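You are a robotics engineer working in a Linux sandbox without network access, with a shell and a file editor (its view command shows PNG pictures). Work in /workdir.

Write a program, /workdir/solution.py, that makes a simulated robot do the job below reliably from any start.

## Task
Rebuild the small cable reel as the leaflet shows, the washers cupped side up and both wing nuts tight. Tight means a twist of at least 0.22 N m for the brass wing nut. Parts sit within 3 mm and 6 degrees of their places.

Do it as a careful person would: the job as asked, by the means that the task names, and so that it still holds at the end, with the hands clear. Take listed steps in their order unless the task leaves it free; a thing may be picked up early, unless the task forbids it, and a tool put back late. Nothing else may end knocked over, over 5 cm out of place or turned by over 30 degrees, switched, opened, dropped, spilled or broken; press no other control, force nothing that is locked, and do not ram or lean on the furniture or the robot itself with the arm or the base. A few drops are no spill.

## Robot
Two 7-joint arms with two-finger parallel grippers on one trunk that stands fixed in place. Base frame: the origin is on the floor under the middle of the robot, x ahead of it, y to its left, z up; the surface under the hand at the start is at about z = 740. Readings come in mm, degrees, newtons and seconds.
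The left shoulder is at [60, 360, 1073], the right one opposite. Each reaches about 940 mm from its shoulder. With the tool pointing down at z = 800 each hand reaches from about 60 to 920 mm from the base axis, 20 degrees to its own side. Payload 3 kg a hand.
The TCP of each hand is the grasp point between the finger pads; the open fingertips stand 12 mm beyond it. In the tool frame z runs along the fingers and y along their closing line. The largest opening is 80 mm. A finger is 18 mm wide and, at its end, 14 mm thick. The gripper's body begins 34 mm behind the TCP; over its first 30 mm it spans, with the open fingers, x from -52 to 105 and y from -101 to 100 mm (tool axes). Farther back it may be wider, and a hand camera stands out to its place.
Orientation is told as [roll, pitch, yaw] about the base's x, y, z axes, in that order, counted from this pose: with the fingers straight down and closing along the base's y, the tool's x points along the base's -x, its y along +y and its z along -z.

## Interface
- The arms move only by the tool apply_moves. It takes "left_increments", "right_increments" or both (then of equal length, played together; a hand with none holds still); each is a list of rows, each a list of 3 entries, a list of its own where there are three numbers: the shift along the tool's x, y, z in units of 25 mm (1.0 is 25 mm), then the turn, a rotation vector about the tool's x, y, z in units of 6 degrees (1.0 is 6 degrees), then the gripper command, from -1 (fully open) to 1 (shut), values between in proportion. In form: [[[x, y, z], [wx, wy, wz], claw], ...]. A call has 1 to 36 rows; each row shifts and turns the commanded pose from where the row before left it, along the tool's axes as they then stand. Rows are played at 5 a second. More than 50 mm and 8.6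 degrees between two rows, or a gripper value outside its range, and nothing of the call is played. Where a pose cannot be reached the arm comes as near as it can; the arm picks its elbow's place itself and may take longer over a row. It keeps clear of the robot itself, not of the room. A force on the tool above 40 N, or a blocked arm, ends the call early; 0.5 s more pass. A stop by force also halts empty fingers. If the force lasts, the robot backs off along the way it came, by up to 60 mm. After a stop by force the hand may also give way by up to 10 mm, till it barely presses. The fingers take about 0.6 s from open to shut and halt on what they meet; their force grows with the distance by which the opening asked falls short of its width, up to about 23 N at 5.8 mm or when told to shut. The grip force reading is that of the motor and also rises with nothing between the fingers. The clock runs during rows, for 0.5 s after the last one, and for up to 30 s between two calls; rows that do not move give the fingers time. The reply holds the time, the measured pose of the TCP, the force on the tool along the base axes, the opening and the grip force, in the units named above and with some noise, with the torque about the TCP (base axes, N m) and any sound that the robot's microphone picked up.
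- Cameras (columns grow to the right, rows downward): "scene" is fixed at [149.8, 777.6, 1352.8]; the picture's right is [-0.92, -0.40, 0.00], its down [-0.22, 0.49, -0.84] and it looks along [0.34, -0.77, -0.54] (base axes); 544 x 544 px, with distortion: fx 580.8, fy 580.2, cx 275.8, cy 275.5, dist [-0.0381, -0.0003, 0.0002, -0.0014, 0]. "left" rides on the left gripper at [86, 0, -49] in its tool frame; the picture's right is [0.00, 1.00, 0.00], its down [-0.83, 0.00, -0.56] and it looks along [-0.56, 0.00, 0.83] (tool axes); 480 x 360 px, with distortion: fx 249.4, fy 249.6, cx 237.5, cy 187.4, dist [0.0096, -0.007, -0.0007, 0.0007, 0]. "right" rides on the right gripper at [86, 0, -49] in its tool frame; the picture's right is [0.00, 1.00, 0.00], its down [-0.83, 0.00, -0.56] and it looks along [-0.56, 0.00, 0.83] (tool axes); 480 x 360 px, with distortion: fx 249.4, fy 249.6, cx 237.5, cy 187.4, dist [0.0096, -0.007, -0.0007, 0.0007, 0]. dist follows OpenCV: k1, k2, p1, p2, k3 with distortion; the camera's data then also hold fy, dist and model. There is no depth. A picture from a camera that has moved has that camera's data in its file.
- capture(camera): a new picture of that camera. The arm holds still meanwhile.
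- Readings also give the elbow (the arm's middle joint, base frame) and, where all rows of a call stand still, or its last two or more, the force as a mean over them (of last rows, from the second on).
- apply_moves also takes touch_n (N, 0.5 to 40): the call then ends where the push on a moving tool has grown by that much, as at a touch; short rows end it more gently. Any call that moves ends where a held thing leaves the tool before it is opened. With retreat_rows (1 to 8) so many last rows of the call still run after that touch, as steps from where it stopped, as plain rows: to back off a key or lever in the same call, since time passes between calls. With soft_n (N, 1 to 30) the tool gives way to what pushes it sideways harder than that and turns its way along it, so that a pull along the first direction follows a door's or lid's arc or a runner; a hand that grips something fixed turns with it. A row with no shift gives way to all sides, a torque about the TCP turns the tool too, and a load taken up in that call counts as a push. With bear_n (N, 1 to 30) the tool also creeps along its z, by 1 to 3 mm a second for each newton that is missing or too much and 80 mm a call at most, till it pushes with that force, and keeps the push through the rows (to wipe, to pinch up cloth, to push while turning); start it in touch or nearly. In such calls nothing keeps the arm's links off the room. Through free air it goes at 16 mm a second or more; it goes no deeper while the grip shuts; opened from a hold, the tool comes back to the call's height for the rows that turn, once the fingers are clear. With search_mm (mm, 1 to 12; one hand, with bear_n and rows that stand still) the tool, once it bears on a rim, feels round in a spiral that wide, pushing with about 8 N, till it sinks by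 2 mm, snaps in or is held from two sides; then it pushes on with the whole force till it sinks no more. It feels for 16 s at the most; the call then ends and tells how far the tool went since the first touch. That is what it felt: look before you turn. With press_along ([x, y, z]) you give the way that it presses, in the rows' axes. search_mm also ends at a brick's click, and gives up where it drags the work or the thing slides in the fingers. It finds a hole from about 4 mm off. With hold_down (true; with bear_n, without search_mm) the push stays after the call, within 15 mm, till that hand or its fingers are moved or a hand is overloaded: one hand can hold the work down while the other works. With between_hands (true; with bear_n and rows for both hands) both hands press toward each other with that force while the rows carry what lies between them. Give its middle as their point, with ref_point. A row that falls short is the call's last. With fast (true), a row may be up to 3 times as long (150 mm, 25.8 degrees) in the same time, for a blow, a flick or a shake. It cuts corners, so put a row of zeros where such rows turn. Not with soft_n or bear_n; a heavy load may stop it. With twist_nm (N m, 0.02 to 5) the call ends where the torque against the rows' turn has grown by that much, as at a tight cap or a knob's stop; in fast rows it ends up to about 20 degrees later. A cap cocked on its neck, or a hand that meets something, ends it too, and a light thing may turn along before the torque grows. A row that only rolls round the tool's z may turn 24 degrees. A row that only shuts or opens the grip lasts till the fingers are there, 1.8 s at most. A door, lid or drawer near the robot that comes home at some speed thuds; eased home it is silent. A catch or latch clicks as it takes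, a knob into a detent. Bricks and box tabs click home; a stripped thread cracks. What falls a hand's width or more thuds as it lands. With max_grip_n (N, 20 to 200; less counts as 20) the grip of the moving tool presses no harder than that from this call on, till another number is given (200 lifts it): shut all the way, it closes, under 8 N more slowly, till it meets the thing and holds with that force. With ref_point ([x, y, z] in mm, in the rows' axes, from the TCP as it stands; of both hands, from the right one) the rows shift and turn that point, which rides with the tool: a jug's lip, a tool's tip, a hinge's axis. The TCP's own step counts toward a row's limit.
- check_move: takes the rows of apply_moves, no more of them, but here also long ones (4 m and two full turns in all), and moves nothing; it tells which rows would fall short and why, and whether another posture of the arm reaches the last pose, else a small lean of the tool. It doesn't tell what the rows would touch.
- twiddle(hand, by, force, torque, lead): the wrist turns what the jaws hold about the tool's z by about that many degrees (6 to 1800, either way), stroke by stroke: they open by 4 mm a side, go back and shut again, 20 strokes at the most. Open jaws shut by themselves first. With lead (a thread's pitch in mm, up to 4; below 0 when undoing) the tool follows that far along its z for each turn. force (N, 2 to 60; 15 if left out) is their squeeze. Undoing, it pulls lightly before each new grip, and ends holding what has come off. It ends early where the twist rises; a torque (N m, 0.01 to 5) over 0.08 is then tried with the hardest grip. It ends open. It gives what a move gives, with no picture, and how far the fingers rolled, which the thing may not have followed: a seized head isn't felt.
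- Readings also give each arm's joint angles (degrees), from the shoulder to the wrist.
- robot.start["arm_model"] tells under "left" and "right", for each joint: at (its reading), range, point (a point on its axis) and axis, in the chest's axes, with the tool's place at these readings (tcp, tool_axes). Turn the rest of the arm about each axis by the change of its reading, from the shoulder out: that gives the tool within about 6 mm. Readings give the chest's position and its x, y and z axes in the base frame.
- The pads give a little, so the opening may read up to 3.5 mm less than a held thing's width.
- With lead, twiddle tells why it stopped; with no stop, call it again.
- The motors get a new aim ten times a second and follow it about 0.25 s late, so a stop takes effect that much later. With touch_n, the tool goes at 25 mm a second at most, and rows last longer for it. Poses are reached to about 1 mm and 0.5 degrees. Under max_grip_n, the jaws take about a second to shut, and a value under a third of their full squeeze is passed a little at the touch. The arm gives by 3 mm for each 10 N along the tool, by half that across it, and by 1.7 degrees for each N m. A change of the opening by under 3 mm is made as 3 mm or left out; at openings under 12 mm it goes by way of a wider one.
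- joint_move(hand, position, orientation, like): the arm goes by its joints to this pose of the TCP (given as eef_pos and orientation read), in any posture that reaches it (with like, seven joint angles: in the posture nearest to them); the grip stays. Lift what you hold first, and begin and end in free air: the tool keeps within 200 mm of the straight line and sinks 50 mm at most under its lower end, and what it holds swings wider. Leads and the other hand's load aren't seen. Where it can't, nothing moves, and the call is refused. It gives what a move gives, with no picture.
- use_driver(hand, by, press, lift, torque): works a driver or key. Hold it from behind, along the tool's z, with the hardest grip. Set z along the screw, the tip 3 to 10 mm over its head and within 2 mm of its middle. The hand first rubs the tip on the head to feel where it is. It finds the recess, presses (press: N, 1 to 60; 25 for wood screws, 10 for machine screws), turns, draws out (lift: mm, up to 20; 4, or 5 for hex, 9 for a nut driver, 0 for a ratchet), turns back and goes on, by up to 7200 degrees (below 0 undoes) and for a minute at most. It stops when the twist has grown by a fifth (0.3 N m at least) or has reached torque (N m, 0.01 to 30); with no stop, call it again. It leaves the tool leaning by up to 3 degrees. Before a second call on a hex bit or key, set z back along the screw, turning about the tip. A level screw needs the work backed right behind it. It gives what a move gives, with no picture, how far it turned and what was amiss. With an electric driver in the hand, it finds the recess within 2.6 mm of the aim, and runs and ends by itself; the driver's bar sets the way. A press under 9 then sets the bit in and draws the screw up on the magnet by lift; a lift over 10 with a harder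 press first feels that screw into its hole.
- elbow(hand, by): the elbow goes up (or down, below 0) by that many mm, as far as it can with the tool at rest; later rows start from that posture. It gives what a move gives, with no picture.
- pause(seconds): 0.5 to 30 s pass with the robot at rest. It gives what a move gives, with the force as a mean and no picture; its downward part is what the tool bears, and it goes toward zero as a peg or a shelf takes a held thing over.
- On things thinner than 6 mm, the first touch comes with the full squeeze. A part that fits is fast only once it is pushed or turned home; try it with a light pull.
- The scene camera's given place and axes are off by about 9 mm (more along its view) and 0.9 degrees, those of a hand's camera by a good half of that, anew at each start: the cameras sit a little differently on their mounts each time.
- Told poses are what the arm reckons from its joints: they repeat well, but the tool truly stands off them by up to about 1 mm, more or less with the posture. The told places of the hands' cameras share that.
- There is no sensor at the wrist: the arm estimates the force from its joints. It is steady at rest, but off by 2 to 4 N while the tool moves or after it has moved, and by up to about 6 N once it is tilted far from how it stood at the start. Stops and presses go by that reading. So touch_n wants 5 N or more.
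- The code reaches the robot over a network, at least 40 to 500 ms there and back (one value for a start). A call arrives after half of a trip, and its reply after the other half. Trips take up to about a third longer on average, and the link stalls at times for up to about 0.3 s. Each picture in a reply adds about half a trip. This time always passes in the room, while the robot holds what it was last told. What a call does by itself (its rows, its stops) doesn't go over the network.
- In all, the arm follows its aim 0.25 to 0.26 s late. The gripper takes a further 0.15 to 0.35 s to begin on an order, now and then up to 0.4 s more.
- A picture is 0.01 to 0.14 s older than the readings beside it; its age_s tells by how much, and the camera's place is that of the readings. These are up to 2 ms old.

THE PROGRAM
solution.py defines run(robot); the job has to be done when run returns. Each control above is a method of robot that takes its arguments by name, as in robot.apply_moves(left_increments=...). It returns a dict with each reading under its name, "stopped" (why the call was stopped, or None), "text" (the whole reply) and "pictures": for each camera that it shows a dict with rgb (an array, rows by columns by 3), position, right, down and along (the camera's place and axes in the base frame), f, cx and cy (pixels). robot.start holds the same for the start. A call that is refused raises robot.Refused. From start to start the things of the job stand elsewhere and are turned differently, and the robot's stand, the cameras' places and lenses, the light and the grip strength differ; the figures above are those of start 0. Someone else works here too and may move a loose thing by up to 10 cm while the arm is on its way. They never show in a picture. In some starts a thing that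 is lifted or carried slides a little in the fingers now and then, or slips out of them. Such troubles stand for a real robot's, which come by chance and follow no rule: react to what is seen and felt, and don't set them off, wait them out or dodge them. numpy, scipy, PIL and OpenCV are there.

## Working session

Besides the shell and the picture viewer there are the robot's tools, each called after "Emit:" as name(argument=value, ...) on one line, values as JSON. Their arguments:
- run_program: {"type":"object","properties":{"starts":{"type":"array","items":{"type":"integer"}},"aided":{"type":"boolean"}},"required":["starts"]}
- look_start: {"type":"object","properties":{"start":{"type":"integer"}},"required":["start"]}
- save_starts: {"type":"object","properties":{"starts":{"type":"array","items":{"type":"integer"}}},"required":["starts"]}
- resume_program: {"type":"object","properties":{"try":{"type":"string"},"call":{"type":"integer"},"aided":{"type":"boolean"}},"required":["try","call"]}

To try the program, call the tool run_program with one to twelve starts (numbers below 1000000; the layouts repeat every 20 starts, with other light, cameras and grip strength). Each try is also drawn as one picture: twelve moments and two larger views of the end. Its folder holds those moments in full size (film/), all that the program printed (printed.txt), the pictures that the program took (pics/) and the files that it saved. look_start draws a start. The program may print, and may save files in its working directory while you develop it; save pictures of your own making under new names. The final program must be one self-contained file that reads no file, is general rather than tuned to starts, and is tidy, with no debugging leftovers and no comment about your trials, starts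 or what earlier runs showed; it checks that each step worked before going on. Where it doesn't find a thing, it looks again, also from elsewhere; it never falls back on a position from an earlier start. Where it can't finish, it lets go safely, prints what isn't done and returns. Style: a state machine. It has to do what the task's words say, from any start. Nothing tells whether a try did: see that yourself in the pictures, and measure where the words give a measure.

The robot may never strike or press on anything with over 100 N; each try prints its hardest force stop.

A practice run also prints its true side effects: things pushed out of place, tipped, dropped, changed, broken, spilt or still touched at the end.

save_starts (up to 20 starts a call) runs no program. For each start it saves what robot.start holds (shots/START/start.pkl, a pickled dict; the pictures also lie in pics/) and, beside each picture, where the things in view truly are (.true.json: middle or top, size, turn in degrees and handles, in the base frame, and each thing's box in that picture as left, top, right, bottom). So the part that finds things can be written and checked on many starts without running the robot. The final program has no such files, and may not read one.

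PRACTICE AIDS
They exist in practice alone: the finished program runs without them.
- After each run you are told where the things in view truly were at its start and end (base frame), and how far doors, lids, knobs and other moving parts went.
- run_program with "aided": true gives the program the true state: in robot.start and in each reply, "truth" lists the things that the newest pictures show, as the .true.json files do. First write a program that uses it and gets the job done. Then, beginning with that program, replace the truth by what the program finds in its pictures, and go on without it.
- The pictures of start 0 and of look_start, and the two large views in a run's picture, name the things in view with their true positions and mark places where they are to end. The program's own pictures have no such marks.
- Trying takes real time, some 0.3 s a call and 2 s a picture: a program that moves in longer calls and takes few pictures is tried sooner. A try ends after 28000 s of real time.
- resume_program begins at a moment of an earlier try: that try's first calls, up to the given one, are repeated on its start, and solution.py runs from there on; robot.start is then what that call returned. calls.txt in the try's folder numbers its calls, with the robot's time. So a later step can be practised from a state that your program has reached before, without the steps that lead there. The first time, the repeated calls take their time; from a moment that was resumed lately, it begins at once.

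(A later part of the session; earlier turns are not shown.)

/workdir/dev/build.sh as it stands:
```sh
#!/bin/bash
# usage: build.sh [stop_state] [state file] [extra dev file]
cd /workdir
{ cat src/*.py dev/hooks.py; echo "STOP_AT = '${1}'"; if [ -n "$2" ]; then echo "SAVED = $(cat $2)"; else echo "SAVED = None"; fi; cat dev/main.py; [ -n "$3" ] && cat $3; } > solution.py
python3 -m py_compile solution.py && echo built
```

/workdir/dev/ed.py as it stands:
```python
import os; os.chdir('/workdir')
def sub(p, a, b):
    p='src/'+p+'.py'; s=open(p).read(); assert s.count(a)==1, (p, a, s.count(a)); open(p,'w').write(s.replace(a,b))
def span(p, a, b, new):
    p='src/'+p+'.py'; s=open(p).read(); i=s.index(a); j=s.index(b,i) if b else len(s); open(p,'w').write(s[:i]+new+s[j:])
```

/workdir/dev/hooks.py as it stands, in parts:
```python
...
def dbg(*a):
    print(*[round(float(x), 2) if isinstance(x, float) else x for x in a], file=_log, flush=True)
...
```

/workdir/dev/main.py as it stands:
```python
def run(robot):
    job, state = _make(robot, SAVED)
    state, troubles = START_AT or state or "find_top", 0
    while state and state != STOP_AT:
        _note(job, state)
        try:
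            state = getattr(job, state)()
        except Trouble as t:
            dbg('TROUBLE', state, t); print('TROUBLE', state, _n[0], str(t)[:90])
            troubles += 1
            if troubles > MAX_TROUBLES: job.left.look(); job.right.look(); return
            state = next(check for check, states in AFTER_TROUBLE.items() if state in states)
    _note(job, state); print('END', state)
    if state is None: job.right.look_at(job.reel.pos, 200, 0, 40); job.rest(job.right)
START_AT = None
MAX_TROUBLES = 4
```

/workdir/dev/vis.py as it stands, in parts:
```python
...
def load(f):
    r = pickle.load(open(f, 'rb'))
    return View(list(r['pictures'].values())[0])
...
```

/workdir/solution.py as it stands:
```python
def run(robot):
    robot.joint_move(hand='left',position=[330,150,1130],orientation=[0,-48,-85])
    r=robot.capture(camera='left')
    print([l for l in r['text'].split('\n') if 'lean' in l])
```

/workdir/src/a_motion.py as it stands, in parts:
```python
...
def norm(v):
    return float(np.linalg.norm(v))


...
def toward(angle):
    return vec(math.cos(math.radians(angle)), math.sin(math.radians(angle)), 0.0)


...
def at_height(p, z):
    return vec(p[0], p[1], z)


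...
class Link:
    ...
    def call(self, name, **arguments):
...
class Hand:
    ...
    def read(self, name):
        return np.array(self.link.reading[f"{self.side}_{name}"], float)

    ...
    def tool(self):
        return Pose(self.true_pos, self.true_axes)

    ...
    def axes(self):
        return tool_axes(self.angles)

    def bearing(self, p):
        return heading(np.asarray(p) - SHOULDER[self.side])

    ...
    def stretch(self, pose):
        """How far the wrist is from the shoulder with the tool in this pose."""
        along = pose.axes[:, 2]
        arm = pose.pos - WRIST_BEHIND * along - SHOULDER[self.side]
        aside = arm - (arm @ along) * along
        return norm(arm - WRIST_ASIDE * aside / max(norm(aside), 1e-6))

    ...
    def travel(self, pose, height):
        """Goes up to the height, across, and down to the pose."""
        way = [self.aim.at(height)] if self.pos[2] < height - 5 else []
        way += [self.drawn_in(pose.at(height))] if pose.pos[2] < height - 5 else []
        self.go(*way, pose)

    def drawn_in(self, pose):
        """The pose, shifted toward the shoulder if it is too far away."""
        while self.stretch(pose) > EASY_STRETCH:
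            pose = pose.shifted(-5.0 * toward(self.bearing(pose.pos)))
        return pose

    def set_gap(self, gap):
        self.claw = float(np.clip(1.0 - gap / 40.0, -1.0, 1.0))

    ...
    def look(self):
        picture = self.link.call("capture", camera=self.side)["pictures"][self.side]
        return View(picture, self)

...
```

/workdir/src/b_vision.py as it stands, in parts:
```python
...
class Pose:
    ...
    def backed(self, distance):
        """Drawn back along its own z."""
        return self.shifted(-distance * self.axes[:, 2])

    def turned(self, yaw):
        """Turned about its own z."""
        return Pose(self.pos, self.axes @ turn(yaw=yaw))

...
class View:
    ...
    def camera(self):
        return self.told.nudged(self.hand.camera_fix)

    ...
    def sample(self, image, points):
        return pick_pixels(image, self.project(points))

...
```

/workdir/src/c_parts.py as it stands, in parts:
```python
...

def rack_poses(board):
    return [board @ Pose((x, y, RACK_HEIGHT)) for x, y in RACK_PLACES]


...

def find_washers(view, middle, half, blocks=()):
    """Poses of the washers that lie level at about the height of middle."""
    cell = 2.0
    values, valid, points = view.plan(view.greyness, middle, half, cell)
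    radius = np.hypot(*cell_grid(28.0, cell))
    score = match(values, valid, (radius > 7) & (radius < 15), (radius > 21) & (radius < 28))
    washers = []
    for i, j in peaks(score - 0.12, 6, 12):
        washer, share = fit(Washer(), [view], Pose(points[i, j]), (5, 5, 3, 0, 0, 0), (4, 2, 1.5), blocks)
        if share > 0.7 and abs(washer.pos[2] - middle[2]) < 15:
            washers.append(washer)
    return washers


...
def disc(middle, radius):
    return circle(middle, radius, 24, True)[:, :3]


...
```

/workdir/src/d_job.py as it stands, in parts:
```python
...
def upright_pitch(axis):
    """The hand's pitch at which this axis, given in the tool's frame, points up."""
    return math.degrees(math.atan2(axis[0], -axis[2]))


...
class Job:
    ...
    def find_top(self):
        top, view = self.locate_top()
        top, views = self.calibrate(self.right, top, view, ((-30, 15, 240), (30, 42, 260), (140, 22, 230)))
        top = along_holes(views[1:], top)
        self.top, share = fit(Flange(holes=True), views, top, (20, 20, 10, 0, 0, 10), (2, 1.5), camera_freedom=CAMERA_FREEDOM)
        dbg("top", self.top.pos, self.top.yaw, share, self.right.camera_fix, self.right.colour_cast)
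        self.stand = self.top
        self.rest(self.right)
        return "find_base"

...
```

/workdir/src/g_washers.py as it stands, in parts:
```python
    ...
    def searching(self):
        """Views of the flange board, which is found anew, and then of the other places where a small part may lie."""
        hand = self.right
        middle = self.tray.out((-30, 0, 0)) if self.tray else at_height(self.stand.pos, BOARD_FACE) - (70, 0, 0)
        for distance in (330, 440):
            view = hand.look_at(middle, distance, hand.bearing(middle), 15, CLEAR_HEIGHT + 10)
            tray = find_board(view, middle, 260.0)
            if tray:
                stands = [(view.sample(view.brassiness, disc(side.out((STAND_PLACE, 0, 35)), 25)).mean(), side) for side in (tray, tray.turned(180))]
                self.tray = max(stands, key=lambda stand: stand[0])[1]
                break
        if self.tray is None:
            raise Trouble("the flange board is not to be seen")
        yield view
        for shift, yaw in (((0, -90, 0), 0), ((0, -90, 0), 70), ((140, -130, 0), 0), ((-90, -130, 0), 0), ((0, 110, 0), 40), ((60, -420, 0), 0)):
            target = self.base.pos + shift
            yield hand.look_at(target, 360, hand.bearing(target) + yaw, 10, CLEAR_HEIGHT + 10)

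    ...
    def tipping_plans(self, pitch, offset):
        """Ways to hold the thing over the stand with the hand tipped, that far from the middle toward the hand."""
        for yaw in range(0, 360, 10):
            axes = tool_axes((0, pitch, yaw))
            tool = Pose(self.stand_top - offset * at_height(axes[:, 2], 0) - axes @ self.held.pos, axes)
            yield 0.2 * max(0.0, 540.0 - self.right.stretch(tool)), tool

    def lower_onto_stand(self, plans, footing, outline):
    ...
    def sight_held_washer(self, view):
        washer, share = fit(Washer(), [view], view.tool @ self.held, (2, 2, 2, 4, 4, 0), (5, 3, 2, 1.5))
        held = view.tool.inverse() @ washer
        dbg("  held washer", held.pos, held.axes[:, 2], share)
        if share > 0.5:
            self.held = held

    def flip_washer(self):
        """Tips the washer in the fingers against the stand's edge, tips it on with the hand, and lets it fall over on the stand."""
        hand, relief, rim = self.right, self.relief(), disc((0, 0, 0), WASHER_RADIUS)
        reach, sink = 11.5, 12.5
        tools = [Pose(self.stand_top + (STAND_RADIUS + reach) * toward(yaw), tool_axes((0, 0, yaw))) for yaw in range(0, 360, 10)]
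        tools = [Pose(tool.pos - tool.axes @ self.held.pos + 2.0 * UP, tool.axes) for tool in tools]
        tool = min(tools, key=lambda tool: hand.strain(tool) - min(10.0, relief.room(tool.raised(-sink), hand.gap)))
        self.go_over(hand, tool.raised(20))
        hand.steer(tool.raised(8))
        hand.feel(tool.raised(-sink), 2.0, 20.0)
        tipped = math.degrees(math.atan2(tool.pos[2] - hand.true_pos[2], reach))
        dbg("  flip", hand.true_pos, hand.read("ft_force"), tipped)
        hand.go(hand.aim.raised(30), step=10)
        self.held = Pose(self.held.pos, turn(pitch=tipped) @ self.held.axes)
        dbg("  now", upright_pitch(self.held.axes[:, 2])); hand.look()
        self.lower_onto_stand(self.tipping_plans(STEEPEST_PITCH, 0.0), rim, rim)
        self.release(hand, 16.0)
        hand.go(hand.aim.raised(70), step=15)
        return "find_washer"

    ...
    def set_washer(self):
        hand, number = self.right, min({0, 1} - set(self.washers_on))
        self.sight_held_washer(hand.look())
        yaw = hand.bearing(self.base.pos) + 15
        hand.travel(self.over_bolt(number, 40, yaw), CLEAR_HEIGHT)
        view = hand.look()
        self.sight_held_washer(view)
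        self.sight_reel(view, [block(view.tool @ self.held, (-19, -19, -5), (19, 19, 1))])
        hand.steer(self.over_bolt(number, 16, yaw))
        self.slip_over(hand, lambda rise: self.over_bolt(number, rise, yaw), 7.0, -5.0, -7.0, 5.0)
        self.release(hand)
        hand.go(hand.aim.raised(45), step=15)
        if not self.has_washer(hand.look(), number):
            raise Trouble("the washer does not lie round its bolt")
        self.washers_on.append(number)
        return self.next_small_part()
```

View /workdir/m.png

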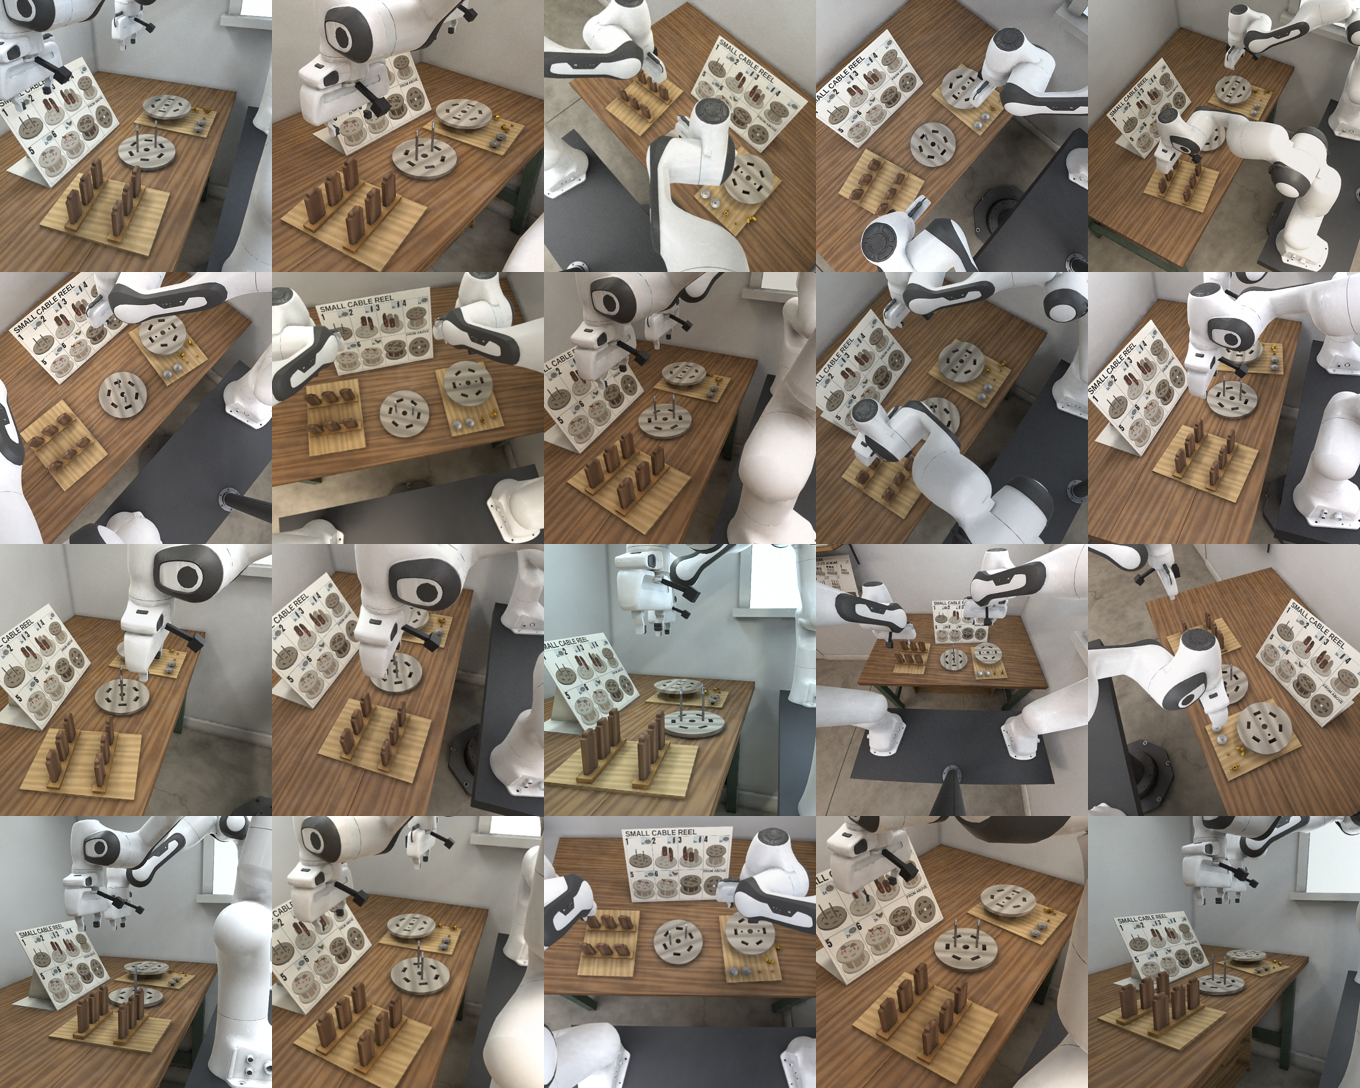

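```bash
cd /workdir; python3 - <<'E'
import re
st=None;last=None
for l in open('runs/027_start0/log.txt'):
    if l.startswith('STATE'): st=l.split()[1]
    m=re.search(r'#(\d+) .* apply r .* p\[(.*?)\] o\[(.*?)\].* j\[(.*?)\] e\[(.*?)\]',l)
    if m:
        e=[int(x) for x in m[5].split(',')]
        if last is None or max(abs(a-b) for a,b in zip(e,last))>45:
            print(m[1],st,[round(float(x)) for x in m[2].split(',')],[round(float(x)) for x in m[3].split(',')][1:],m[4],e); last=e
E
```

```text
1 find_top [473, -270, 1081] [14, 0] 6,-14,5,130,4,77,9 [64, -353, 1399]
3 find_top [481, -273, 956] [19, -18] 4,-1,4,136,10,63,21 [136, -348, 1390]
5 find_top [417, -327, 955] [-8, 42] 10,-26,-7,166,3,34,-41 [1, -381, 1393]
7 find_top [489, -278, 946] [12, 152] 24,-10,-12,154,-21,29,-123 [88, -367, 1398]
9 find_top [420, -330, 1030] [0, 0] 2,-30,2,155,2,56,4 [-29, -360, 1387]
142 take_top [533, -358, 911] [-8, 120] 19,5,-20,139,13,42,-131 [167, -354, 1382]
145 take_top [533, -358, 815] [-8, 120] 16,19,-15,138,24,30,-140 [236, -333, 1347]
150 set_top [430, -82, 878] [-8, 75] 36,5,1,148,14,22,-51 [147, -295, 1381]
163 find_washer [387, -266, 994] [19, 16] 22,-19,-6,148,-2,70,2 [41, -376, 1399]
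165 take_washer [319, -231, 806] [0, 71] -48,-46,101,166,87,45,-100 [-38, -128, 1281]
173 set_washer [481, 39, 910] [2, 58] -70,-56,103,114,60,69,-51 [41, -77, 1234]
183 take_washer [319, -177, 805] [0, 80] -46,-44,103,162,83,43,-99 [-43, -137, 1288]
193 set_washer [433, -9, 886] [1, 59] -60,-51,101,129,63,61,-57 [3, -97, 1258]
201 take_nut [374, -336, 832] [4, 4] -71,-46,94,162,72,50,-48 [64, -114, 1288]
203 take_nut [365, -330, 831] [4, 94] -66,-33,93,166,67,32,-130 [61, -164, 1334]
205 take_nut [366, -339, 793] [0, -41] -76,-49,106,162,90,46,-12 [78, -96, 1264]
212 lay_nut [503, -276, 849] [0, 140] -98,-26,114,144,45,34,-160 [157, -205, 1343]
218 take_nut [508, -277, 865] [4, 10] -87,-49,100,138,62,58,-42 [128, -109, 1270]
220 take_nut [500, -271, 866] [4, 100] -86,-33,104,144,48,39,-121 [125, -164, 1326]
222 take_nut [510, -294, 822] [0, 52] -114,-42,117,128,58,71,-89 [226, -170, 1281]
229 stand_nut [457, -260, 854] [0, 173] -89,-11,108,154,26,25,-178 [137, -272, 1378]
230 stand_nut [457, -260, 815] [76, 173] -103,-29,141,160,-137,66,16 [158, -167, 1317]
234 stand_nut [458, -258, 856] [76, 174] -95,-19,130,164,-139,64,8 [137, -214, 1355]
235 take_nut [464, -258, 870] [4, 14] -109,-4,124,150,7,32,-5 [147, -317, 1385]
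241 take_nut [458, -258, 828] [0, -7] -112,-13,132,153,27,21,2 [164, -266, 1368]
246 set_nut [480, 37, 914] [1, 103] -96,-23,138,120,20,44,-73 [133, -188, 1341]
263 run_down [481, 39, 872] [0, 19] -75,-47,115,117,55,54,-10 [68, -95, 1264]
266 run_down [482, 37, 876] [0, -161] -98,-28,140,120,26,41,-173 [139, -165, 1323]
271 run_down [481, 38, 872] [0, 19] -75,-47,114,117,55,54,-10 [67, -94, 1262]
274 run_down [482, 36, 875] [0, -162] -98,-28,141,120,26,41,-173 [141, -166, 1323]
279 run_down [482, 40, 874] [0, 19] -75,-47,114,117,55,55,-10 [67, -94, 1262]
282 run_down [482, 37, 874] [0, -162] -98,-28,141,120,26,41,-173 [140, -165, 1323]
287 run_down [483, 39, 873] [0, 18] -75,-48,114,117,56,55,-10 [68, -93, 1261]
290 run_down [482, 37, 874] [0, -162] -98,-28,141,120,26,41,-173 [141, -166, 1323]
295 run_down [481, 39, 872] [0, 19] -75,-48,114,117,56,55,-10 [67, -93, 1261]
298 run_down [483, 37, 874] [0, -162] -98,-28,141,120,27,41,-173 [141, -165, 1323]
303 run_down [481, 39, 868] [0, 19] -75,-48,114,117,56,54,-10 [67, -92, 1259]
306 run_down [482, 37, 872] [0, -162] -97,-29,140,120,28,41,-173 [138, -162, 1320]
311 run_down [481, 38, 871] [0, 19] -75,-48,114,117,56,55,-10 [65, -91, 1259]
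314 run_down [483, 37, 872] [0, -162] -98,-28,140,120,28,41,-174 [140, -162, 1321]
319 run_down [481, 38, 867] [0, 18] -75,-48,114,117,56,55,-10 [67, -91, 1258]
322 run_down [482, 37, 870] [0, -162] -97,-29,140,120,28,41,-174 [138, -160, 1319]
327 run_down [481, 39, 866] [0, 18] -75,-49,114,117,57,55,-10 [66, -89, 1256]
330 run_down [482, 37, 871] [0, -162] -97,-29,140,120,28,41,-173 [139, -162, 1320]
335 run_down [482, 39, 866] [0, 18] -75,-49,114,117,57,55,-10 [67, -89, 1256]
338 run_down [483, 37, 871] [0, -162] -97,-29,140,120,29,41,-174 [138, -161, 1320]
343 run_down [482, 39, 869] [0, 18] -75,-49,114,117,57,56,-10 [65, -89, 1256]
346 run_down [483, 36, 871] [0, -162] -97,-29,140,120,28,41,-173 [139, -162, 1320]
351 run_down [482, 39, 868] [0, 18] -75,-49,114,117,57,55,-10 [66, -90, 1257]
354 run_down [483, 37, 871] [0, -162] -97,-29,139,120,29,41,-174 [138, -160, 1319]
368 run_down [482, 40, 868] [0, 82] -81,-41,122,118,48,49,-69 [91, -113, 1284]
379 run_down [479, 33, 1048] [30, 43] -90,-46,112,81,32,109,-23 [139, -111, 1269]
381 run_down [486, 44, 941] [4, 48] -75,-42,110,112,44,65,-33 [74, -116, 1289]
383 run_down [476, 43, 941] [4, 138] -78,-28,120,119,27,50,-111 [91, -165, 1333]
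385 find_nut [382, -266, 992] [19, 16] -50,-43,63,147,33,80,-31 [-5, -167, 1328]
389 take_nut [318, -330, 845] [4, 95] -48,-54,87,174,79,52,-133 [-47, -115, 1261]
391 take_nut [320, -341, 801] [0, 90] -65,-48,101,170,91,48,-142 [30, -103, 1272]
398 set_nut [430, -6, 914] [0, 103] -56,-65,92,128,70,74,-104 [-31, -76, 1206]
409 run_down [429, -8, 906] [0, -160] -57,-50,98,130,61,61,-196 [-7, -106, 1267]
415 run_down [428, -7, 869] [0, 20] -57,-70,96,129,77,72,-22 [-34, -64, 1175]
418 run_down [429, -7, 872] [0, -160] -60,-51,103,130,64,57,-198 [1, -96, 1256]
423 run_down [429, -7, 866] [0, 20] -57,-69,97,129,77,72,-23 [-32, -64, 1177]
426 run_down [429, -7, 871] [0, -161] -60,-51,104,130,64,57,-197 [3, -97, 1258]
431 run_down [429, -7, 866] [0, 20] -57,-69,97,129,77,71,-22 [-32, -65, 1179]
434 run_down [429, -6, 871] [0, -160] -61,-50,104,130,63,56,-197 [5, -99, 1261]
439 run_down [429, -8, 867] [0, 20] -57,-68,97,129,77,71,-22 [-32, -66, 1182]
442 run_down [429, -8, 869] [0, -160] -61,-49,105,130,63,55,-197 [9, -101, 1265]
446 run_down [429, -7, 872] [0, 20] -57,-68,97,129,76,71,-22 [-31, -67, 1185]
449 run_down [429, -7, 870] [0, -160] -62,-47,106,131,61,54,-196 [13, -105, 1272]
454 run_down [429, -7, 866] [0, 20] -58,-67,98,129,76,70,-22 [-29, -67, 1187]
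457 run_down [429, -7, 869] [0, -161] -62,-47,106,130,61,53,-196 [14, -105, 1272]
462 run_down [429, -7, 866] [0, 20] -58,-66,98,129,76,69,-22 [-28, -69, 1191]
465 run_down [429, -7, 868] [0, -161] -63,-45,107,131,59,52,-195 [20, -111, 1280]
470 run_down [429, -7, 866] [0, 20] -58,-65,98,129,75,68,-22 [-27, -69, 1194]
473 run_down [429, -8, 868] [0, -161] -63,-44,107,131,58,51,-194 [22, -112, 1283]
478 run_down [429, -7, 866] [0, 20] -58,-64,99,129,75,68,-22 [-25, -70, 1198]
481 run_down [429, -8, 868] [0, -161] -64,-43,108,131,57,50,-194 [27, -116, 1287]
485 run_down [429, -7, 866] [0, 20] -58,-64,99,129,74,68,-22 [-24, -70, 1198]
488 run_down [429, -7, 867] [0, -161] -64,-43,109,131,57,50,-194 [28, -115, 1287]
513 run_down [430, -7, 866] [0, 106] -60,-55,103,130,67,59,-105 [-4, -87, 1241]
518 run_down [430, -7, 868] [0, -160] -65,-41,109,131,56,49,-194 [32, -120, 1293]
522 run_down [431, -6, 868] [0, 20] -58,-63,99,129,74,66,-22 [-22, -73, 1206]
525 run_down [431, -7, 867] [0, -160] -65,-41,109,131,56,49,-193 [33, -119, 1292]
541 run_down [476, 35, 1046] [30, 43] -86,-62,94,80,46,117,-32 [121, -73, 1216]
543 run_down [434, -1, 940] [4, 48] -58,-67,88,124,67,82,-47 [-26, -70, 1197]
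545 run_down [424, -2, 940] [4, 138] -51,-57,91,130,60,66,-133 [-41, -102, 1246]
547 tighten [487, 44, 940] [4, 48] -69,-67,93,109,66,83,-44 [33, -56, 1190]
568 None [418, 16, 962] [-6, 0] -50,-77,83,128,75,82,1 [-73, -73, 1156]
570 None [420, -330, 1030] [0, 0] -65,-67,61,150,54,83,-39 [10, -80, 1234]
```

```bash
cd /workdir; cat src/f_top.py src/e_staves.py
```

```text
    # ------------------------------------------------------------ top flange

    def plan_top(self):
        """The hands' poses on the flange, and by how much it is turned against the bolted one."""
        def cost(hand, grip, seat):
            ends = [self.top @ grip, seat @ grip]
            lifted = [end.raised(TOP_TRAVEL - flange.pos[2]) for end, flange in zip(ends, (self.top, seat))]
            outline = ends[0].out([(105, 25, -40), (105, -25, -40), (35, 100, -40), (35, -100, -40), (35, 60, -40), (35, -60, -40)])
            crowding = max(0.0, 92.0 - np.linalg.norm(outline[:, :2] - self.base.pos[:2], axis=1).min())
            swing = hand.angles_for(ends[1])[2] - hand.angles_for(ends[0])[2]
            wound = abs(swing - wrap(seat.yaw - self.top.yaw)) > 90
            return hand.strain(*ends, *lifted) + 6.0 * crowding + 1000.0 * wound

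        def nearness(grips, flange):
            wrists = [(flange @ grip).out((0, 0, -WRIST_BEHIND))[:2] for grip in grips]
            return min(off_segment(wrists[0], SHOULDER["right"][:2], wrists[1]), off_segment(wrists[1], SHOULDER["left"][:2], wrists[0]))

        sink = 5.0 if self.top.pos[2] > LOOSE_FACE - 15.0 else -2.0
        plans = []
        for half_turn, direction in itertools.product((0, 180), range(0, 360, 5)):
            seat = self.reel.turned(half_turn)
            if not all(10 <= (flange.yaw + direction) % 360 <= 170 for flange in (self.top, seat)):
                continue
            choices = []
            for hand, side in ((self.left, 0), (self.right, 180)):
                grips = {lean: rim_grip(direction + side, lean, sink) for lean in (0, 8, 16, 24)}
                choices.append([(cost(hand, grip, seat) + abs(lean - 8), grip) for lean, grip in grips.items()])
            for (left_cost, left), (right_cost, right) in itertools.product(*choices):
                near = min(nearness((left, right), flange) for flange in (self.top, seat))
                plans.append((left_cost + right_cost + 1.5 * max(0.0, 230.0 - near), (left, right), half_turn))
        best = min(plans, key=lambda plan: plan[0])
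        dbg("  top plan", best[0], best[2], [heading((self.top @ g).pos - self.top.pos) for g in best[1]], [180 - g.tilt for g in best[1]])
        return best[1:]

    def sight_top(self, view, guess, freedom):
        top, share = fit(Flange(holes=True), [view], guess, freedom, (5, 3, 2, 1.5))
        dbg("  top seen", top.pos - guess.pos, rotvec_of(top.axes @ guess.axes.T), round(share, 2))
        if share < 0.5:
            raise Trouble("the top flange is not where it should be")
        return top

    def take_top(self):
        hands = (self.left, self.right)
        grips, half_turn = self.plan_top()
        pair = Pair(hands, grips, self.top.at(TOP_TRAVEL + 20), 12.0, half_turn)
        for hand, tool in zip(hands, pair.tools(pair.aim, pair.spread)):
            hand.set_gap(80)
            hand.travel(tool, tool.pos[2] + 30)
        self.top = between(*[self.sight_top(hand.look(), self.top, (6, 6, 1, 0, 0, 4)) for hand in hands])
        self.pair = pair
        pair.go(self.top.at(pair.aim.pos[2]), self.top.raised(25), step=25)
        pair.go(pair.led(self.top), step=5, touch_n=8)
        pair.go(pair.led(self.top), spread=1.0, step=4)
        pair.go(pair.led(self.top), spread=-5.0, step=2)
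        pair.go(pair.aim.raised(15), step=5)
        dbg("  squeeze", pair.squeeze)
        if pair.squeeze < 2.0:
            raise Trouble("the flange is not between the hands")
        return "set_top"

    def set_top(self):
        pair = self.pair

        def seat(rise):
            return self.reel.raised(rise).turned(pair.half_turn)

        tips = BOLT_LENGTH - STAVE_BODY
        pair.go(pair.aim.at(TOP_TRAVEL), seat(0).at(TOP_TRAVEL), seat(tips + 8))
        dbg("  squeeze", pair.squeeze)
        if pair.squeeze < 2.0:
            raise Trouble("the flange has left the hands")
        hidden = [block(pair.flange, (-100, -100, -13), (100, 100, 1))]
        sightings = [fit(Drum(), [hand.look()], self.base, (6, 6, 2, 0, 0, 4), (8, 5, 3, 2, 1.5), hidden) for hand in pair.hands]
        dbg("  base seen", [(base.pos - self.base.pos, round(base.yaw - self.base.yaw, 2), round(share, 2)) for base, share in sightings])
        if min(share for _, share in sightings) < 0.4:
            raise Trouble("the reel is not where it was")
        self.base = between(*[base for base, _ in sightings]).at(self.base.pos[2])
        for offset in SEARCH:
            for rise in (tips + 4, tips + 3):
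                pair.go(pair.led(seat(rise).shifted(offset)), step=4)
            pair.carry(pair.led(seat(tips - 7).shifted(offset)), step=2)
            dbg("  lag", pair.flange.pos - seat(tips - 7).pos, [hand.read("ft_force") for hand in pair.hands])
            if pair.flange.pos[2] < seat(tips - 4.5).pos[2]:
                break
            pair.go(pair.aim.raised(10), step=4)
        else:
            raise Trouble("the flange does not go over the bolts")
        pair.carry(pair.led(seat(14)), step=4)
        pair.carry(pair.led(seat(-2)), step=2)
        dbg("  lag", pair.flange.pos - seat(0).pos, [hand.read("ft_force") for hand in pair.hands])
        self.let_go_of_top()
        seen = [self.sight_top(hand.look(), seat(0), (3, 3, 3, 2, 2, 2)) for hand in pair.hands]
        if np.mean([top.pos[2] for top in seen]) > self.reel.pos[2] + 2.0:
            raise Trouble("the flange is not down on the staves")
        self.top_on = True
        self.rest(self.left)
        return "find_washer"

    def let_go_of_top(self):
        pair, self.pair = self.pair, None
        pair.carry(pair.aim.raised(2), spread=12, step=3)
        pair.go(pair.aim.at(TOP_TRAVEL + 30), step=20)

    def check_top(self):
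        pair = self.pair
        if pair and pair.squeeze > 2.0:
            pair.go(pair.aim.at(TOP_TRAVEL), self.top.at(TOP_TRAVEL), self.top.raised(12))
            pair.carry(pair.led(self.top.raised(-2)), step=2)
        if pair:
            self.let_go_of_top()
        for hand in (self.left, self.right):
            self.rest(hand)
        view = self.right.look_at(self.reel.pos, 280, self.right.bearing(self.reel.pos), 15)
        top = find_flange(view, self.reel.raised(5), 200.0)
        if top is None:
            top, view = self.locate_top()
            view = self.right.look_at(top.pos, 240, self.right.bearing(top.pos), 15)
            top = fit(Flange(), [view], top, (6, 6, 6, 0, 0, 4))[0]
        self.top = along_holes([view], top)
        dbg("  top located", self.top.pos - self.reel.pos, self.top.yaw)
        if norm(self.top.pos[:2] - self.base.pos[:2]) > FLANGE_RADIUS:
            self.rest(self.right)
            return "check_staves"
        if self.top.pos[2] > self.reel.pos[2] + 2.0:
            return "take_top"
        self.top_on = True
        return "find_washer"

    # ------------------------------------------------------------ staves

    def find_rack(self):
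        for x, y in ([self.rack.pos[:2]] if self.rack else []) + RACK_LOOKOUTS:
            middle = vec(x, y, self.base.pos[2] - BASE_HEIGHT + BOARD_HEIGHT)
            view = self.left.look_at(middle, 400, 0, 20)
            rack = find_board(view, middle, 300.0)
            if rack and norm(rack.pos - middle) > 90.0:
                view = self.left.look_at(rack.pos, 400, 0, 20)
                rack = find_board(view, rack.pos, 300.0)
            if rack and rack.pos[1] > self.base.pos[1]:
                self.rack = rack
                self.stock = [k for k, place in enumerate(rack_poses(rack)) if is_taken(view, place)]
                dbg("rack", self.rack.pos, self.rack.yaw, self.stock, self.filled)
                return "take_stave" if len(self.stock) + len(self.filled) >= 6 else "find_stave"
        raise Trouble("the stave board is not to be seen")

    def check_staves(self):
        self.back_off(self.left)
        view = self.locate_reel(self.left)
        if self.held:
            return self.errand
        self.filled = [k for k in range(6) if is_taken(view, slot_pose(self.base, k), bolt_blocks(self.base))]
        dbg("  filled", self.filled)
        return "take_top" if len(self.filled) == 6 else "find_rack"

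    @property
    def next_slot(self):
        return slot_pose(self.base, min(set(range(6)) - set(self.filled)))

    def reel_blocks(self):
        return bolt_blocks(self.base) + [b for k in self.filled for b in stave_blocks(slot_pose(self.base, k))]

    def plan_stave(self, stave):
        """The stave's pose, turned as suits best, and the tool's pose on it."""
        plans = []
        for yaw, bother in ((180, 0), (0, 12)):
            for pitch in (0, -8, 8, -15, 15):
                place = (0, 0, STAVE_BODY + 15.0) if pitch else (4.5, 0, STAVE_BODY)
                grip = Pose(place, tool_axes((0, pitch, yaw)))
                for turned in (stave, stave.turned(180)):
                    ends = [end @ grip for end in (turned, self.next_slot)]
                    cost = bother + 1.5 * abs(pitch) + sum(self.left.strain(end, end.raised(STAVE_LIFT)) for end in ends)
                    plans.append((cost + 0.03 * abs(wrap((turned @ grip).yaw - 180)), turned, grip))
        return min(plans, key=lambda plan: plan[0])[1:]

    def take_stave(self):
        hand, places = self.left, rack_poses(self.rack)
        number = min(self.stock, key=lambda k: norm(places[k].pos - self.base.pos))
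        stave, grip = self.plan_stave(places[number])
        width = TENON_WIDTH if grip.pos[2] > STAVE_BODY + 5 else STAVE_WIDTH
        hand.set_gap(width + 9)
        hand.travel((stave @ grip).raised(50), CLEAR_HEIGHT)
        others = [b for k in self.stock if k != number for b in stave_blocks(places[k])]
        seen, share = fit(Stave(True), [hand.look()], stave, (3, 3, 0.7, 0, 0, 0.5), (8, 4, 2, 1.5), others)
        dbg("  stave seen", stave.into(seen.pos), round(wrap(seen.yaw - stave.yaw), 2), round(share, 2))
        if share < 0.45:
            raise Trouble("the stave is not where it was")
        hand.steer((seen @ grip).raised(26))
        if not hand.feel(seen @ grip, 5.0):
            raise Trouble("the fingers met something beside the stave")
        self.grip(hand, seen, width, "set_stave")
        self.stock.remove(number)
        hand.go(hand.aim.raised(16), step=8)
        return "set_stave"

    def sight_base(self, view):
        model = Flange([k for k in range(6) if k not in self.filled])
        base, share = fit(model, [view], self.base, (6, 6, 0.5, 0, 0, 4), (5, 3, 2, 1.5), self.reel_blocks() + stave_blocks(view.tool @ self.held))
        dbg("  base seen", base.pos - self.base.pos, round(base.yaw - self.base.yaw, 2), round(share, 2))
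        if share < 0.5:
            raise Trouble("the reel is not where it was")
        self.base = base

    def sight_held_stave(self, view):
        guesses = [(view.tool @ self.held).backed(slide) for slide in (0, 3, 6, 9, 12)]
        fits = [fit(Stave(False), [view], guess, (0.5, 0.5, 2, 0.2, 0.3, 0.2), (4, 2, 1.5), self.reel_blocks()) for guess in guesses]
        stave, share = max(fits, key=lambda result: result[1])
        held = view.tool.inverse() @ stave
        dbg("  held seen", self.held.into(held.pos), rotvec_of(self.held.axes.T @ held.axes), round(share, 2))
        if share > 0.3:
            self.held = held

    def set_stave(self):
        hand, number = self.left, min(set(range(6)) - set(self.filled))

        def seat(rise):
            return self.next_slot.raised(rise) @ self.held.inverse()

        hand.travel(seat(STAVE_LIFT), seat(STAVE_LIFT).pos[2])
        for rise in (TENON_LENGTH + 16, TENON_LENGTH + 9):
            view = hand.look()
            self.sight_base(view)
            self.sight_held_stave(view)
            hand.go(seat(0).at(hand.pos[2]), seat(rise), step=25)
        self.slip_over(hand, seat, TENON_LENGTH + 7.0, TENON_LENGTH - 3.0, -4.0, 10.0)
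        dbg("  short", hand.true_pos[2] - seat(0).pos[2])
        self.release(hand, 8.0)
        hand.go(hand.aim.raised(60), step=20)
        seen, share = fit(Stave(True), [hand.look()], self.next_slot, (2, 2, 3, 2, 2, 3), (4, 2, 1.5))
        dbg("  placed seen", self.next_slot.into(seen.pos), rotvec_of(self.next_slot.axes.T @ seen.axes), round(share, 2))
        if share < 0.4 or norm(seen.pos - self.next_slot.pos) > 4.0:
            raise Trouble("the stave does not stand in its slot")
        self.filled.append(number)
        return "take_stave" if self.stock and len(self.filled) < 6 else "check_staves"

    # ------------------------------------------------------------ a stave that has fallen

    def standing_blocks(self):
        return self.reel_blocks() + [b for k in self.stock for b in stave_blocks(rack_poses(self.rack)[k])]

    def views_around(self, point, distance):
        hand = self.left
        stations = ((hand.far_yaw(point), 8), (hand.bearing(point) - 80, 25), (hand.bearing(point) + 10, 25))
        return [hand.look_at(point, distance, yaw, slant, max(hand.pos[2], CLEAR_HEIGHT)) for yaw, slant in stations]

    def find_stave(self):
        relief, blocks = self.relief(), self.standing_blocks()
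        for part in (0.5, 1.3, -0.3):
            middle = at_height(self.base.pos + part * (self.rack.pos - self.base.pos), BOARD_FACE)
            views = self.views_around(middle, 420)
            for postures in (RESTING, LEANING):
                guesses = [(*fit_loose_stave(views, guess, blocks), score) for guess, score in stave_guesses(views, relief, middle, 290.0, postures, blocks)]
                for stave, share, score in sorted(guesses, key=lambda guess: -guess[1] - guess[2])[:2]:
                    dbg("  fallen?", stave.pos, stave.tilt, share, score)
                    if share + score > 0.72:
                        self.fallen, share = fit_loose_stave(self.views_around(stave.pos, 250), stave, blocks)
                        dbg("  fallen", self.fallen.pos, self.fallen.tilt, share, relief.above(self.fallen.out(STAVE_POINTS)))
                        if share > 0.55:
                            return "fetch_stave"
        if self.stock:
            return "take_stave"
        raise Trouble("a stave is missing")

    def rack_plans(self, held, width, relief):
        """Ways to stand the stave in the rack with the hand on it like this: cost, the slot's number, and the stave's pose there."""
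        for number, flip in itertools.product(set(range(6)) - set(self.stock), (0, 180)):
            seat = rack_poses(self.rack)[number].turned(flip)
            tool = seat @ held.inverse()
            if relief.room(tool, width, width + 14) > 3.0 and tool.backed(WRIST_BEHIND).pos[0] < self.rack.pos[0] + 120.0:
                yield self.left.strain(tool, tool.at(TURNING_HEIGHT)) + 0.2 * (180 - tool.tilt), number, seat

    def fetch_plans(self):
        """Ways to take the fallen stave such that it can be stood in the rack: cost, tool pose, the stave's pose, width, and seat."""
        relief = self.relief()
        for flip, side, pitch, place in itertools.product((0, 180), range(0, 360, 90), range(-68, 69, 4), (28.0, 14.0)):
            stave = Pose(self.fallen.pos, self.fallen.axes @ turn(roll=flip))
            tips = stave @ Pose((0, 0, place), tool_axes((0, pitch, side)))
            width, lean = STAVE_THICKNESS if side % 180 else STAVE_WIDTH, 180 - tips.tilt
            depth = next((d for d in (3, 1.5, 0, -1.5) if lean < 42 and relief.room(tips.backed(FINGERTIP - d), width, width + 10) > 0.5), None)
            if depth is not None:
                tool, stave = tips.backed(FINGERTIP - depth), stave @ STAVE_MIDDLE.inverse()
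                for cost, _, seat in self.rack_plans(tool.inverse() @ stave, width, relief):
                    yield cost + self.left.strain(tool) + 0.3 * lean - 3 * depth - 0.2 * place + 5 * (side % 180 > 0), tool, stave, width, seat

    def fetch_stave(self):
        hand = self.left
        for _, tool, stave, width, seat in sorted(self.fetch_plans(), key=lambda plan: plan[0])[:24:2]:
            put = seat @ stave.inverse() @ tool
            if hand.reaches(hand.drawn_in(tool.at(TURNING_HEIGHT)), tool, *(hand.drawn_in(pose.at(TURNING_HEIGHT)) for pose in (tool, put)), put):
                break
        else:
            return "take_stave" if self.stock and norm(self.fallen.pos - self.base.pos) > FLANGE_RADIUS + 30.0 else "drag_stave"
        dbg("  fetch", _, tool.pos, hand.angles_for(tool), width, put.pos, hand.angles_for(put))
        hand.set_gap(width + 10)
        hand.travel(tool.raised(40), TURNING_HEIGHT)
        hand.steer(tool.raised(30))
        hand.feel(tool, 3.0, 6.0)
        dbg("  down", hand.true_pos - tool.pos)
        if hand.true_pos[2] > tool.pos[2] + 6.0:
            raise Trouble("the fingers met something beside the stave")
        self.grip(hand, stave, width, "rack_stave")
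        hand.go(hand.aim.raised(30), step=10)
        return "rack_stave"

    def rack_stave(self):
        hand = self.left
        for _, number, place in sorted(self.rack_plans(self.held, self.width, self.relief()), key=lambda plan: plan[0]):
            put = place @ self.held.inverse()
            if hand.reaches(hand.aim.at(TURNING_HEIGHT), hand.drawn_in(put.at(TURNING_HEIGHT)), put):
                break
        else:
            raise Trouble("the stave cannot be stood in the rack")
        hand.travel(put.raised(TENON_LENGTH + 22), TURNING_HEIGHT)
        view = hand.look()
        guesses = [(view.tool @ self.held @ STAVE_MIDDLE).shifted(slide * way) for slide, way in ((0, UP), (-5, UP), (5, view.tool.axes[:, 2]))]
        seen, share = max((fit(LooseStave(2.0), [view], guess, (2, 2, 2, 2, 2, 2), (8, 4, 2, 1.5)) for guess in guesses), key=lambda result: result[1])
        dbg("  held seen", guesses[0].into(seen.pos), rotvec_of(guesses[0].axes.T @ seen.axes), share)
        if share > 0.45:
            self.held = view.tool.inverse() @ seen @ STAVE_MIDDLE.inverse()
        self.slip_over(hand, lambda rise: place.raised(rise) @ self.held.inverse(), TENON_LENGTH + 7.0, TENON_LENGTH - 5.0, -1.0, 8.0, 2.0)
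        self.release(hand, 14.0)
        hand.go(hand.aim.raised(40), step=10)
        hand.go(hand.drawn_in(hand.aim.at(TURNING_HEIGHT)))
        return "find_rack"

    def drag_stave(self):
        """Draws a stave that cannot be taken as it lies, by the fingertips, to where it has more room."""
        hand, relief = self.left, self.relief()
        points = self.fallen.out(STAVE_POINTS)
        beside = np.vstack([points + 22.0 * toward(angle) for angle in range(0, 360, 45)])

        def freedom(way):
            along = sum(min(1.0, relief.above(points + part * way)) for part in (0.2, 0.4, 0.7, 1.0))
            return 3 * along + np.minimum(1.0, relief.above((beside + way)[:, None])).mean() - 0.001 * abs(self.fallen.pos[0] + way[0] - self.rack.pos[0])

        way = max((45.0 * toward(angle) for angle in range(0, 360, 15)), key=freedom)
        spot = at_height(self.fallen.pos, self.fallen.pos[2] + (STAVE_HALVES / np.maximum(np.abs(self.fallen.axes[2]), 1e-3)).min() + FINGERTIP)
        tools = [Pose(spot, tool_axes((0, 0, hand.easy_yaw(spot) + yaw))) for yaw in range(-120, 121, 20)]
        tool = max(tools, key=lambda tool: min(5.0, *(relief.room(tool.shifted(part * way), 0.0) for part in (0, 0.5, 1))) - 0.1 * hand.strain(tool))
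        dbg("  drag", way, tool.pos, relief.room(tool, 0.0))
        hand.set_gap(0)
        hand.travel(tool.raised(max(20.0, 10.0 - relief.room(tool, 0.0))), TURNING_HEIGHT)
        hand.feel(tool.raised(-10), 3.0, 6.0)
        hand.go(Pose(hand.true_pos - 3.0 * UP, tool.axes))
        hand.feel(hand.tool.shifted(way), 5.0, 15.0)
        return "check_staves"
```

```bash
cd /workdir; cat dev/off.py | head -50; ls runs/033_start5/*.pkl | tr '\n' ' '; python3 - <<'E'
import pickle,numpy as np,cv2
ims=[]
for n in (153,158,175,180,197,202,219,224):
    try: p=pickle.load(open(f'/workdir/runs/033_start5/v{n:03d}.pkl','rb'))
    except Exception as e: print(n,'none'); continue
    rgb=p['pic']['rgb']
    c=rgb[250:360,170:310] if n in(158,180,202,224) else rgb[160:270,170:310]
    ims.append(cv2.resize(c,None,fx=2.2,fy=2.2,interpolation=cv2.INTER_CUBIC))
cv2.imwrite('/workdir/m.png',np.hstack(ims)[...,::-1]) if len(ims)<5 else cv2.imwrite('/workdir/m.png',np.vstack([np.hstack(ims[0::2]),np.hstack(ims[1::2])])[...,::-1])
E
```

```text
import glob, pickle, json, re, sys, time, os
dbg = lambda *a: None
exec(compile(''.join(open(_f).read() for _f in sorted(glob.glob('/workdir/src/*.py'))), 'src', 'exec'))
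np.set_printoptions(precision=2, suppress=True, linewidth=200)
class FakeHand:
    def __init__(s, run, side):
        s.side = side; s.camera_fix = np.zeros(6); s.gap = 80; s.colour_cast = np.zeros(3, np.float32)
        s.mount = Pose(CAMERA_PLACE, np.array([[0, 1, 0], [-.827, 0, -.562], [-.562, 0, .827]]).T)
        s.mount.axes = camera_pose(dict(position=[0,0,0], right=s.mount.axes[:,0], down=s.mount.axes[:,1], along=s.mount.axes[:,2])).axes
        s.mount.pos = vec(85.5, 0, -48.6)
_hands = {}
def lv(run, n):
    d = pickle.load(open(f'/workdir/runs/{run}/v{n:03d}.pkl', 'rb'))
    h = _hands.setdefault((run, d['side']), FakeHand(run, d['side'])); h.gap = d['reading'][d['side'] + '_finger_gap']
    if d.get('fix') is not None: h.camera_fix = d['fix'].copy(); h.mount = Pose(*d['mount'])
    if d.get("cast") is not None: h.colour_cast = d["cast"]
    h.true_pos = np.array(d['reading'][d['side'] + '_eef_pos'])
    v = View(d['pic'], h); v.reading = d['reading']; v.raw = d['pic']['rgb']; return v
def tr(start, name):
    return [t for t in json.load(open(f'/workdir/shots/{start % 20}/pics/000_scene.true.json'))['things'] if name in t['name']]
def draw(v, items, sc=2.0, crop=None):
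    im = cv2.resize(v.raw[..., ::-1], None, fx=sc, fy=sc, interpolation=cv2.INTER_CUBIC)
    allq = []
    for model, pose, col in items:
        P = pose.out(model.outline(pose.into(v.camera.pos))[:, :3]) if hasattr(model, 'outline') else pose.out(model)
        for q in v.project(P[v.sees(P)]):
            allq.append(q); cv2.circle(im, tuple(int(round(x)) for x in ((q + .5) * sc - .5) * 16), 12, col, -1, cv2.LINE_AA, 4)
    if crop and allq:
        c = (np.mean(allq, 0) * sc).astype(int); im = cv2.copyMakeBorder(im, crop, crop, crop, crop, 0)[c[1]:c[1] + 2 * crop, c[0]:c[0] + 2 * crop]
    return np.ascontiguousarray(im[::-1, ::-1])
def mont(ims, cols, out='/workdir/m.png'):
    h = max(i.shape[0] for i in ims); w = max(i.shape[1] for i in ims)
    ims = [cv2.copyMakeBorder(i, 0, h - i.shape[0], 0, w - i.shape[1], 0) for i in ims]
    while len(ims) % cols: ims.append(ims[0] * 0)
    cv2.imwrite(out, np.vstack([np.hstack(ims[i:i + cols]) for i in range(0, len(ims), cols)]))
RED, GRN = (0, 0, 255), (0, 255, 0)
runs/033_start5/v150.pkl runs/033_start5/v152.pkl runs/033_start5/v158.pkl runs/033_start5/v163.pkl runs/033_start5/v172.pkl runs/033_start5/v174.pkl runs/033_start5/v180.pkl runs/033_start5/v185.pkl runs/033_start5/v194.pkl runs/033_start5/v196.pkl runs/033_start5/v202.pkl runs/033_start5/v207.pkl runs/033_start5/v216.pkl runs/033_start5/v218.pkl runs/033_start5/v224.pkl 153 none
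175 none
197 none
219 none
```

```bash
cd /workdir; python3 - <<'E'
import pickle,numpy as np,cv2
ims=[]
for n in (152,174,196,218,158,180,202,224):
    rgb=pickle.load(open(f'/workdir/runs/033_start5/v{n:03d}.pkl','rb'))['pic']['rgb']
    c=rgb[250:360,170:310] if n in(158,180,202,224) else rgb[170:280,170:310]
    ims.append(cv2.resize(c,None,fx=2,fy=2,interpolation=cv2.INTER_CUBIC))
cv2.imwrite('/workdir/m.png',np.vstack([np.hstack(ims[:4]),np.hstack(ims[4:])])[...,::-1])
E
```

```text
(no output)
```

View /workdir/m.png

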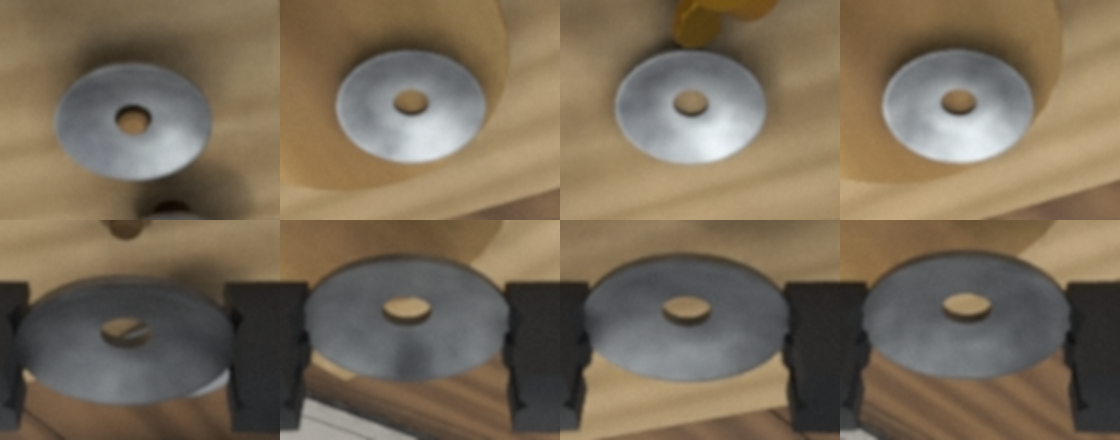

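```bash
cd /workdir; python3 - <<'E'
exec(open('dev/ed.py').read())
sub('a_motion','''        self.go(*way, pose)

''','''        self.go(*way, pose)
        self.raise_elbow()

    def raise_elbow(self):
        """An elbow that has swung far to one side may meet the robot's mast or a wall."""
        elbow = self.read("elbow") - SHOULDER[self.side]
        if abs(np.cross(toward(self.bearing(self.tool.backed(WRIST_BEHIND).pos)), elbow)[2]) > 110.0:
            self.link.call("elbow", hand=self.side, by=200)

''')
sub('c_parts','''def find_washers(''','''def is_hollow_up(view, washer):
    """Whether the hole shows below the rim rather than above it."""
    side = np.cross(washer.axes[:, 2], view.camera.pos - washer.pos)

    def contrast(rise):
        points = washer.out((0, 0, rise)) + np.outer((-8, -1.5, 0, 1.5, 8), side / norm(side))
        colours = np.stack([view.sample(view.log[..., c], points) for c in range(3)], 1)
        return min(np.abs(colours[1:4].mean(0) - colours[k]).max() for k in (0, 4))
    dbg("  hollow", [round(contrast(r), 2) for r in (-5, -4, -3, -2, -1, 0, 1, 2, 3, 4, 5)])
    return max(map(contrast, (-4, -3))) > max(map(contrast, (2, 3))) - 0.08


def find_washers(''')
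sub('g_washers','''                stands = [(view.sample(view.brassiness, disc(side.out((STAND_PLACE, 0, 35)), 25)).mean(), side) for side in (tray, tray.turned(180))]
                self.tray = max(stands, key=lambda stand: stand[0])[1]
''','''                self.tray = max((tray, tray.turned(180)), key=lambda side: stand_likeness(view, side, self.stand))
                self.stand = self.stand_top
''')
sub('g_washers','''at_height(self.stand.pos, BOARD_FACE)''','''at_height(self.stand, BOARD_FACE)''')
sub('d_job','''self.stand = self.top
''','''self.stand = self.top.pos
''')
sub('c_parts','''def rack_poses(''','''def stand_likeness(view, tray, last_seen):
    """How well the stand fits on this end of the flange board: by where it last was, else by its colour."""
    top = tray.out((STAND_PLACE, 0, STAND_HEIGHT - BOARD_HEIGHT))
    colour = np.median(view.sample(view.brassiness, np.vstack([disc(top, radius) for radius in (15, 25, 35)])))
    return colour - min(20.0, norm((top - last_seen)[:2]))


def rack_poses(''')
sub('g_washers','''            yield 0.2 * max(0.0, 540.0 - self.right.stretch(tool)), tool
''','''            toward_wall = SHOULDER["right"][1] - tool.backed(WRIST_BEHIND).pos[1]
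            yield 0.2 * max(0.0, 540.0 - self.right.stretch(tool)) + 0.3 * max(0.0, toward_wall - 60.0), tool
''')
sub('g_washers','''        dbg("  now", upright_pitch(self.held.axes[:, 2])); hand.look()
''','')
sub('g_washers','''        self.sight_held_washer(hand.look())
        yaw = hand.bearing(self.base.pos) + 15
''','''        view = hand.look()
        self.sight_held_washer(view)
        if not is_hollow_up(view, view.tool @ self.held):
            return "flip_washer"
        yaw = hand.bearing(self.base.pos) + 15
''')
E
cat > dev/fw.py <<'E'
_sw = Job.set_washer
_c = [0]
def _set(self):
    global STEEPEST_PITCH
    _c[0] += 1
    if _c[0] == 1:
        STEEPEST_PITCH = 74
        r = self.flip_washer()
        STEEPEST_PITCH = 56
        return r
    return _sw(self)
Job.set_washer = _set
E
python3 - <<'E'
import re
p='/workdir/runs/027_start5/state148.txt'; d=eval(open(p).read()); 
if d['job']['stand'][0]=='POSE': d['job']['stand']=('ARR',d['job']['stand'][1])
open(p,'w').write(repr(d))
E
dev/build.sh find_nut runs/027_start5/state148.txt dev/fw.py
```

```text
built
```

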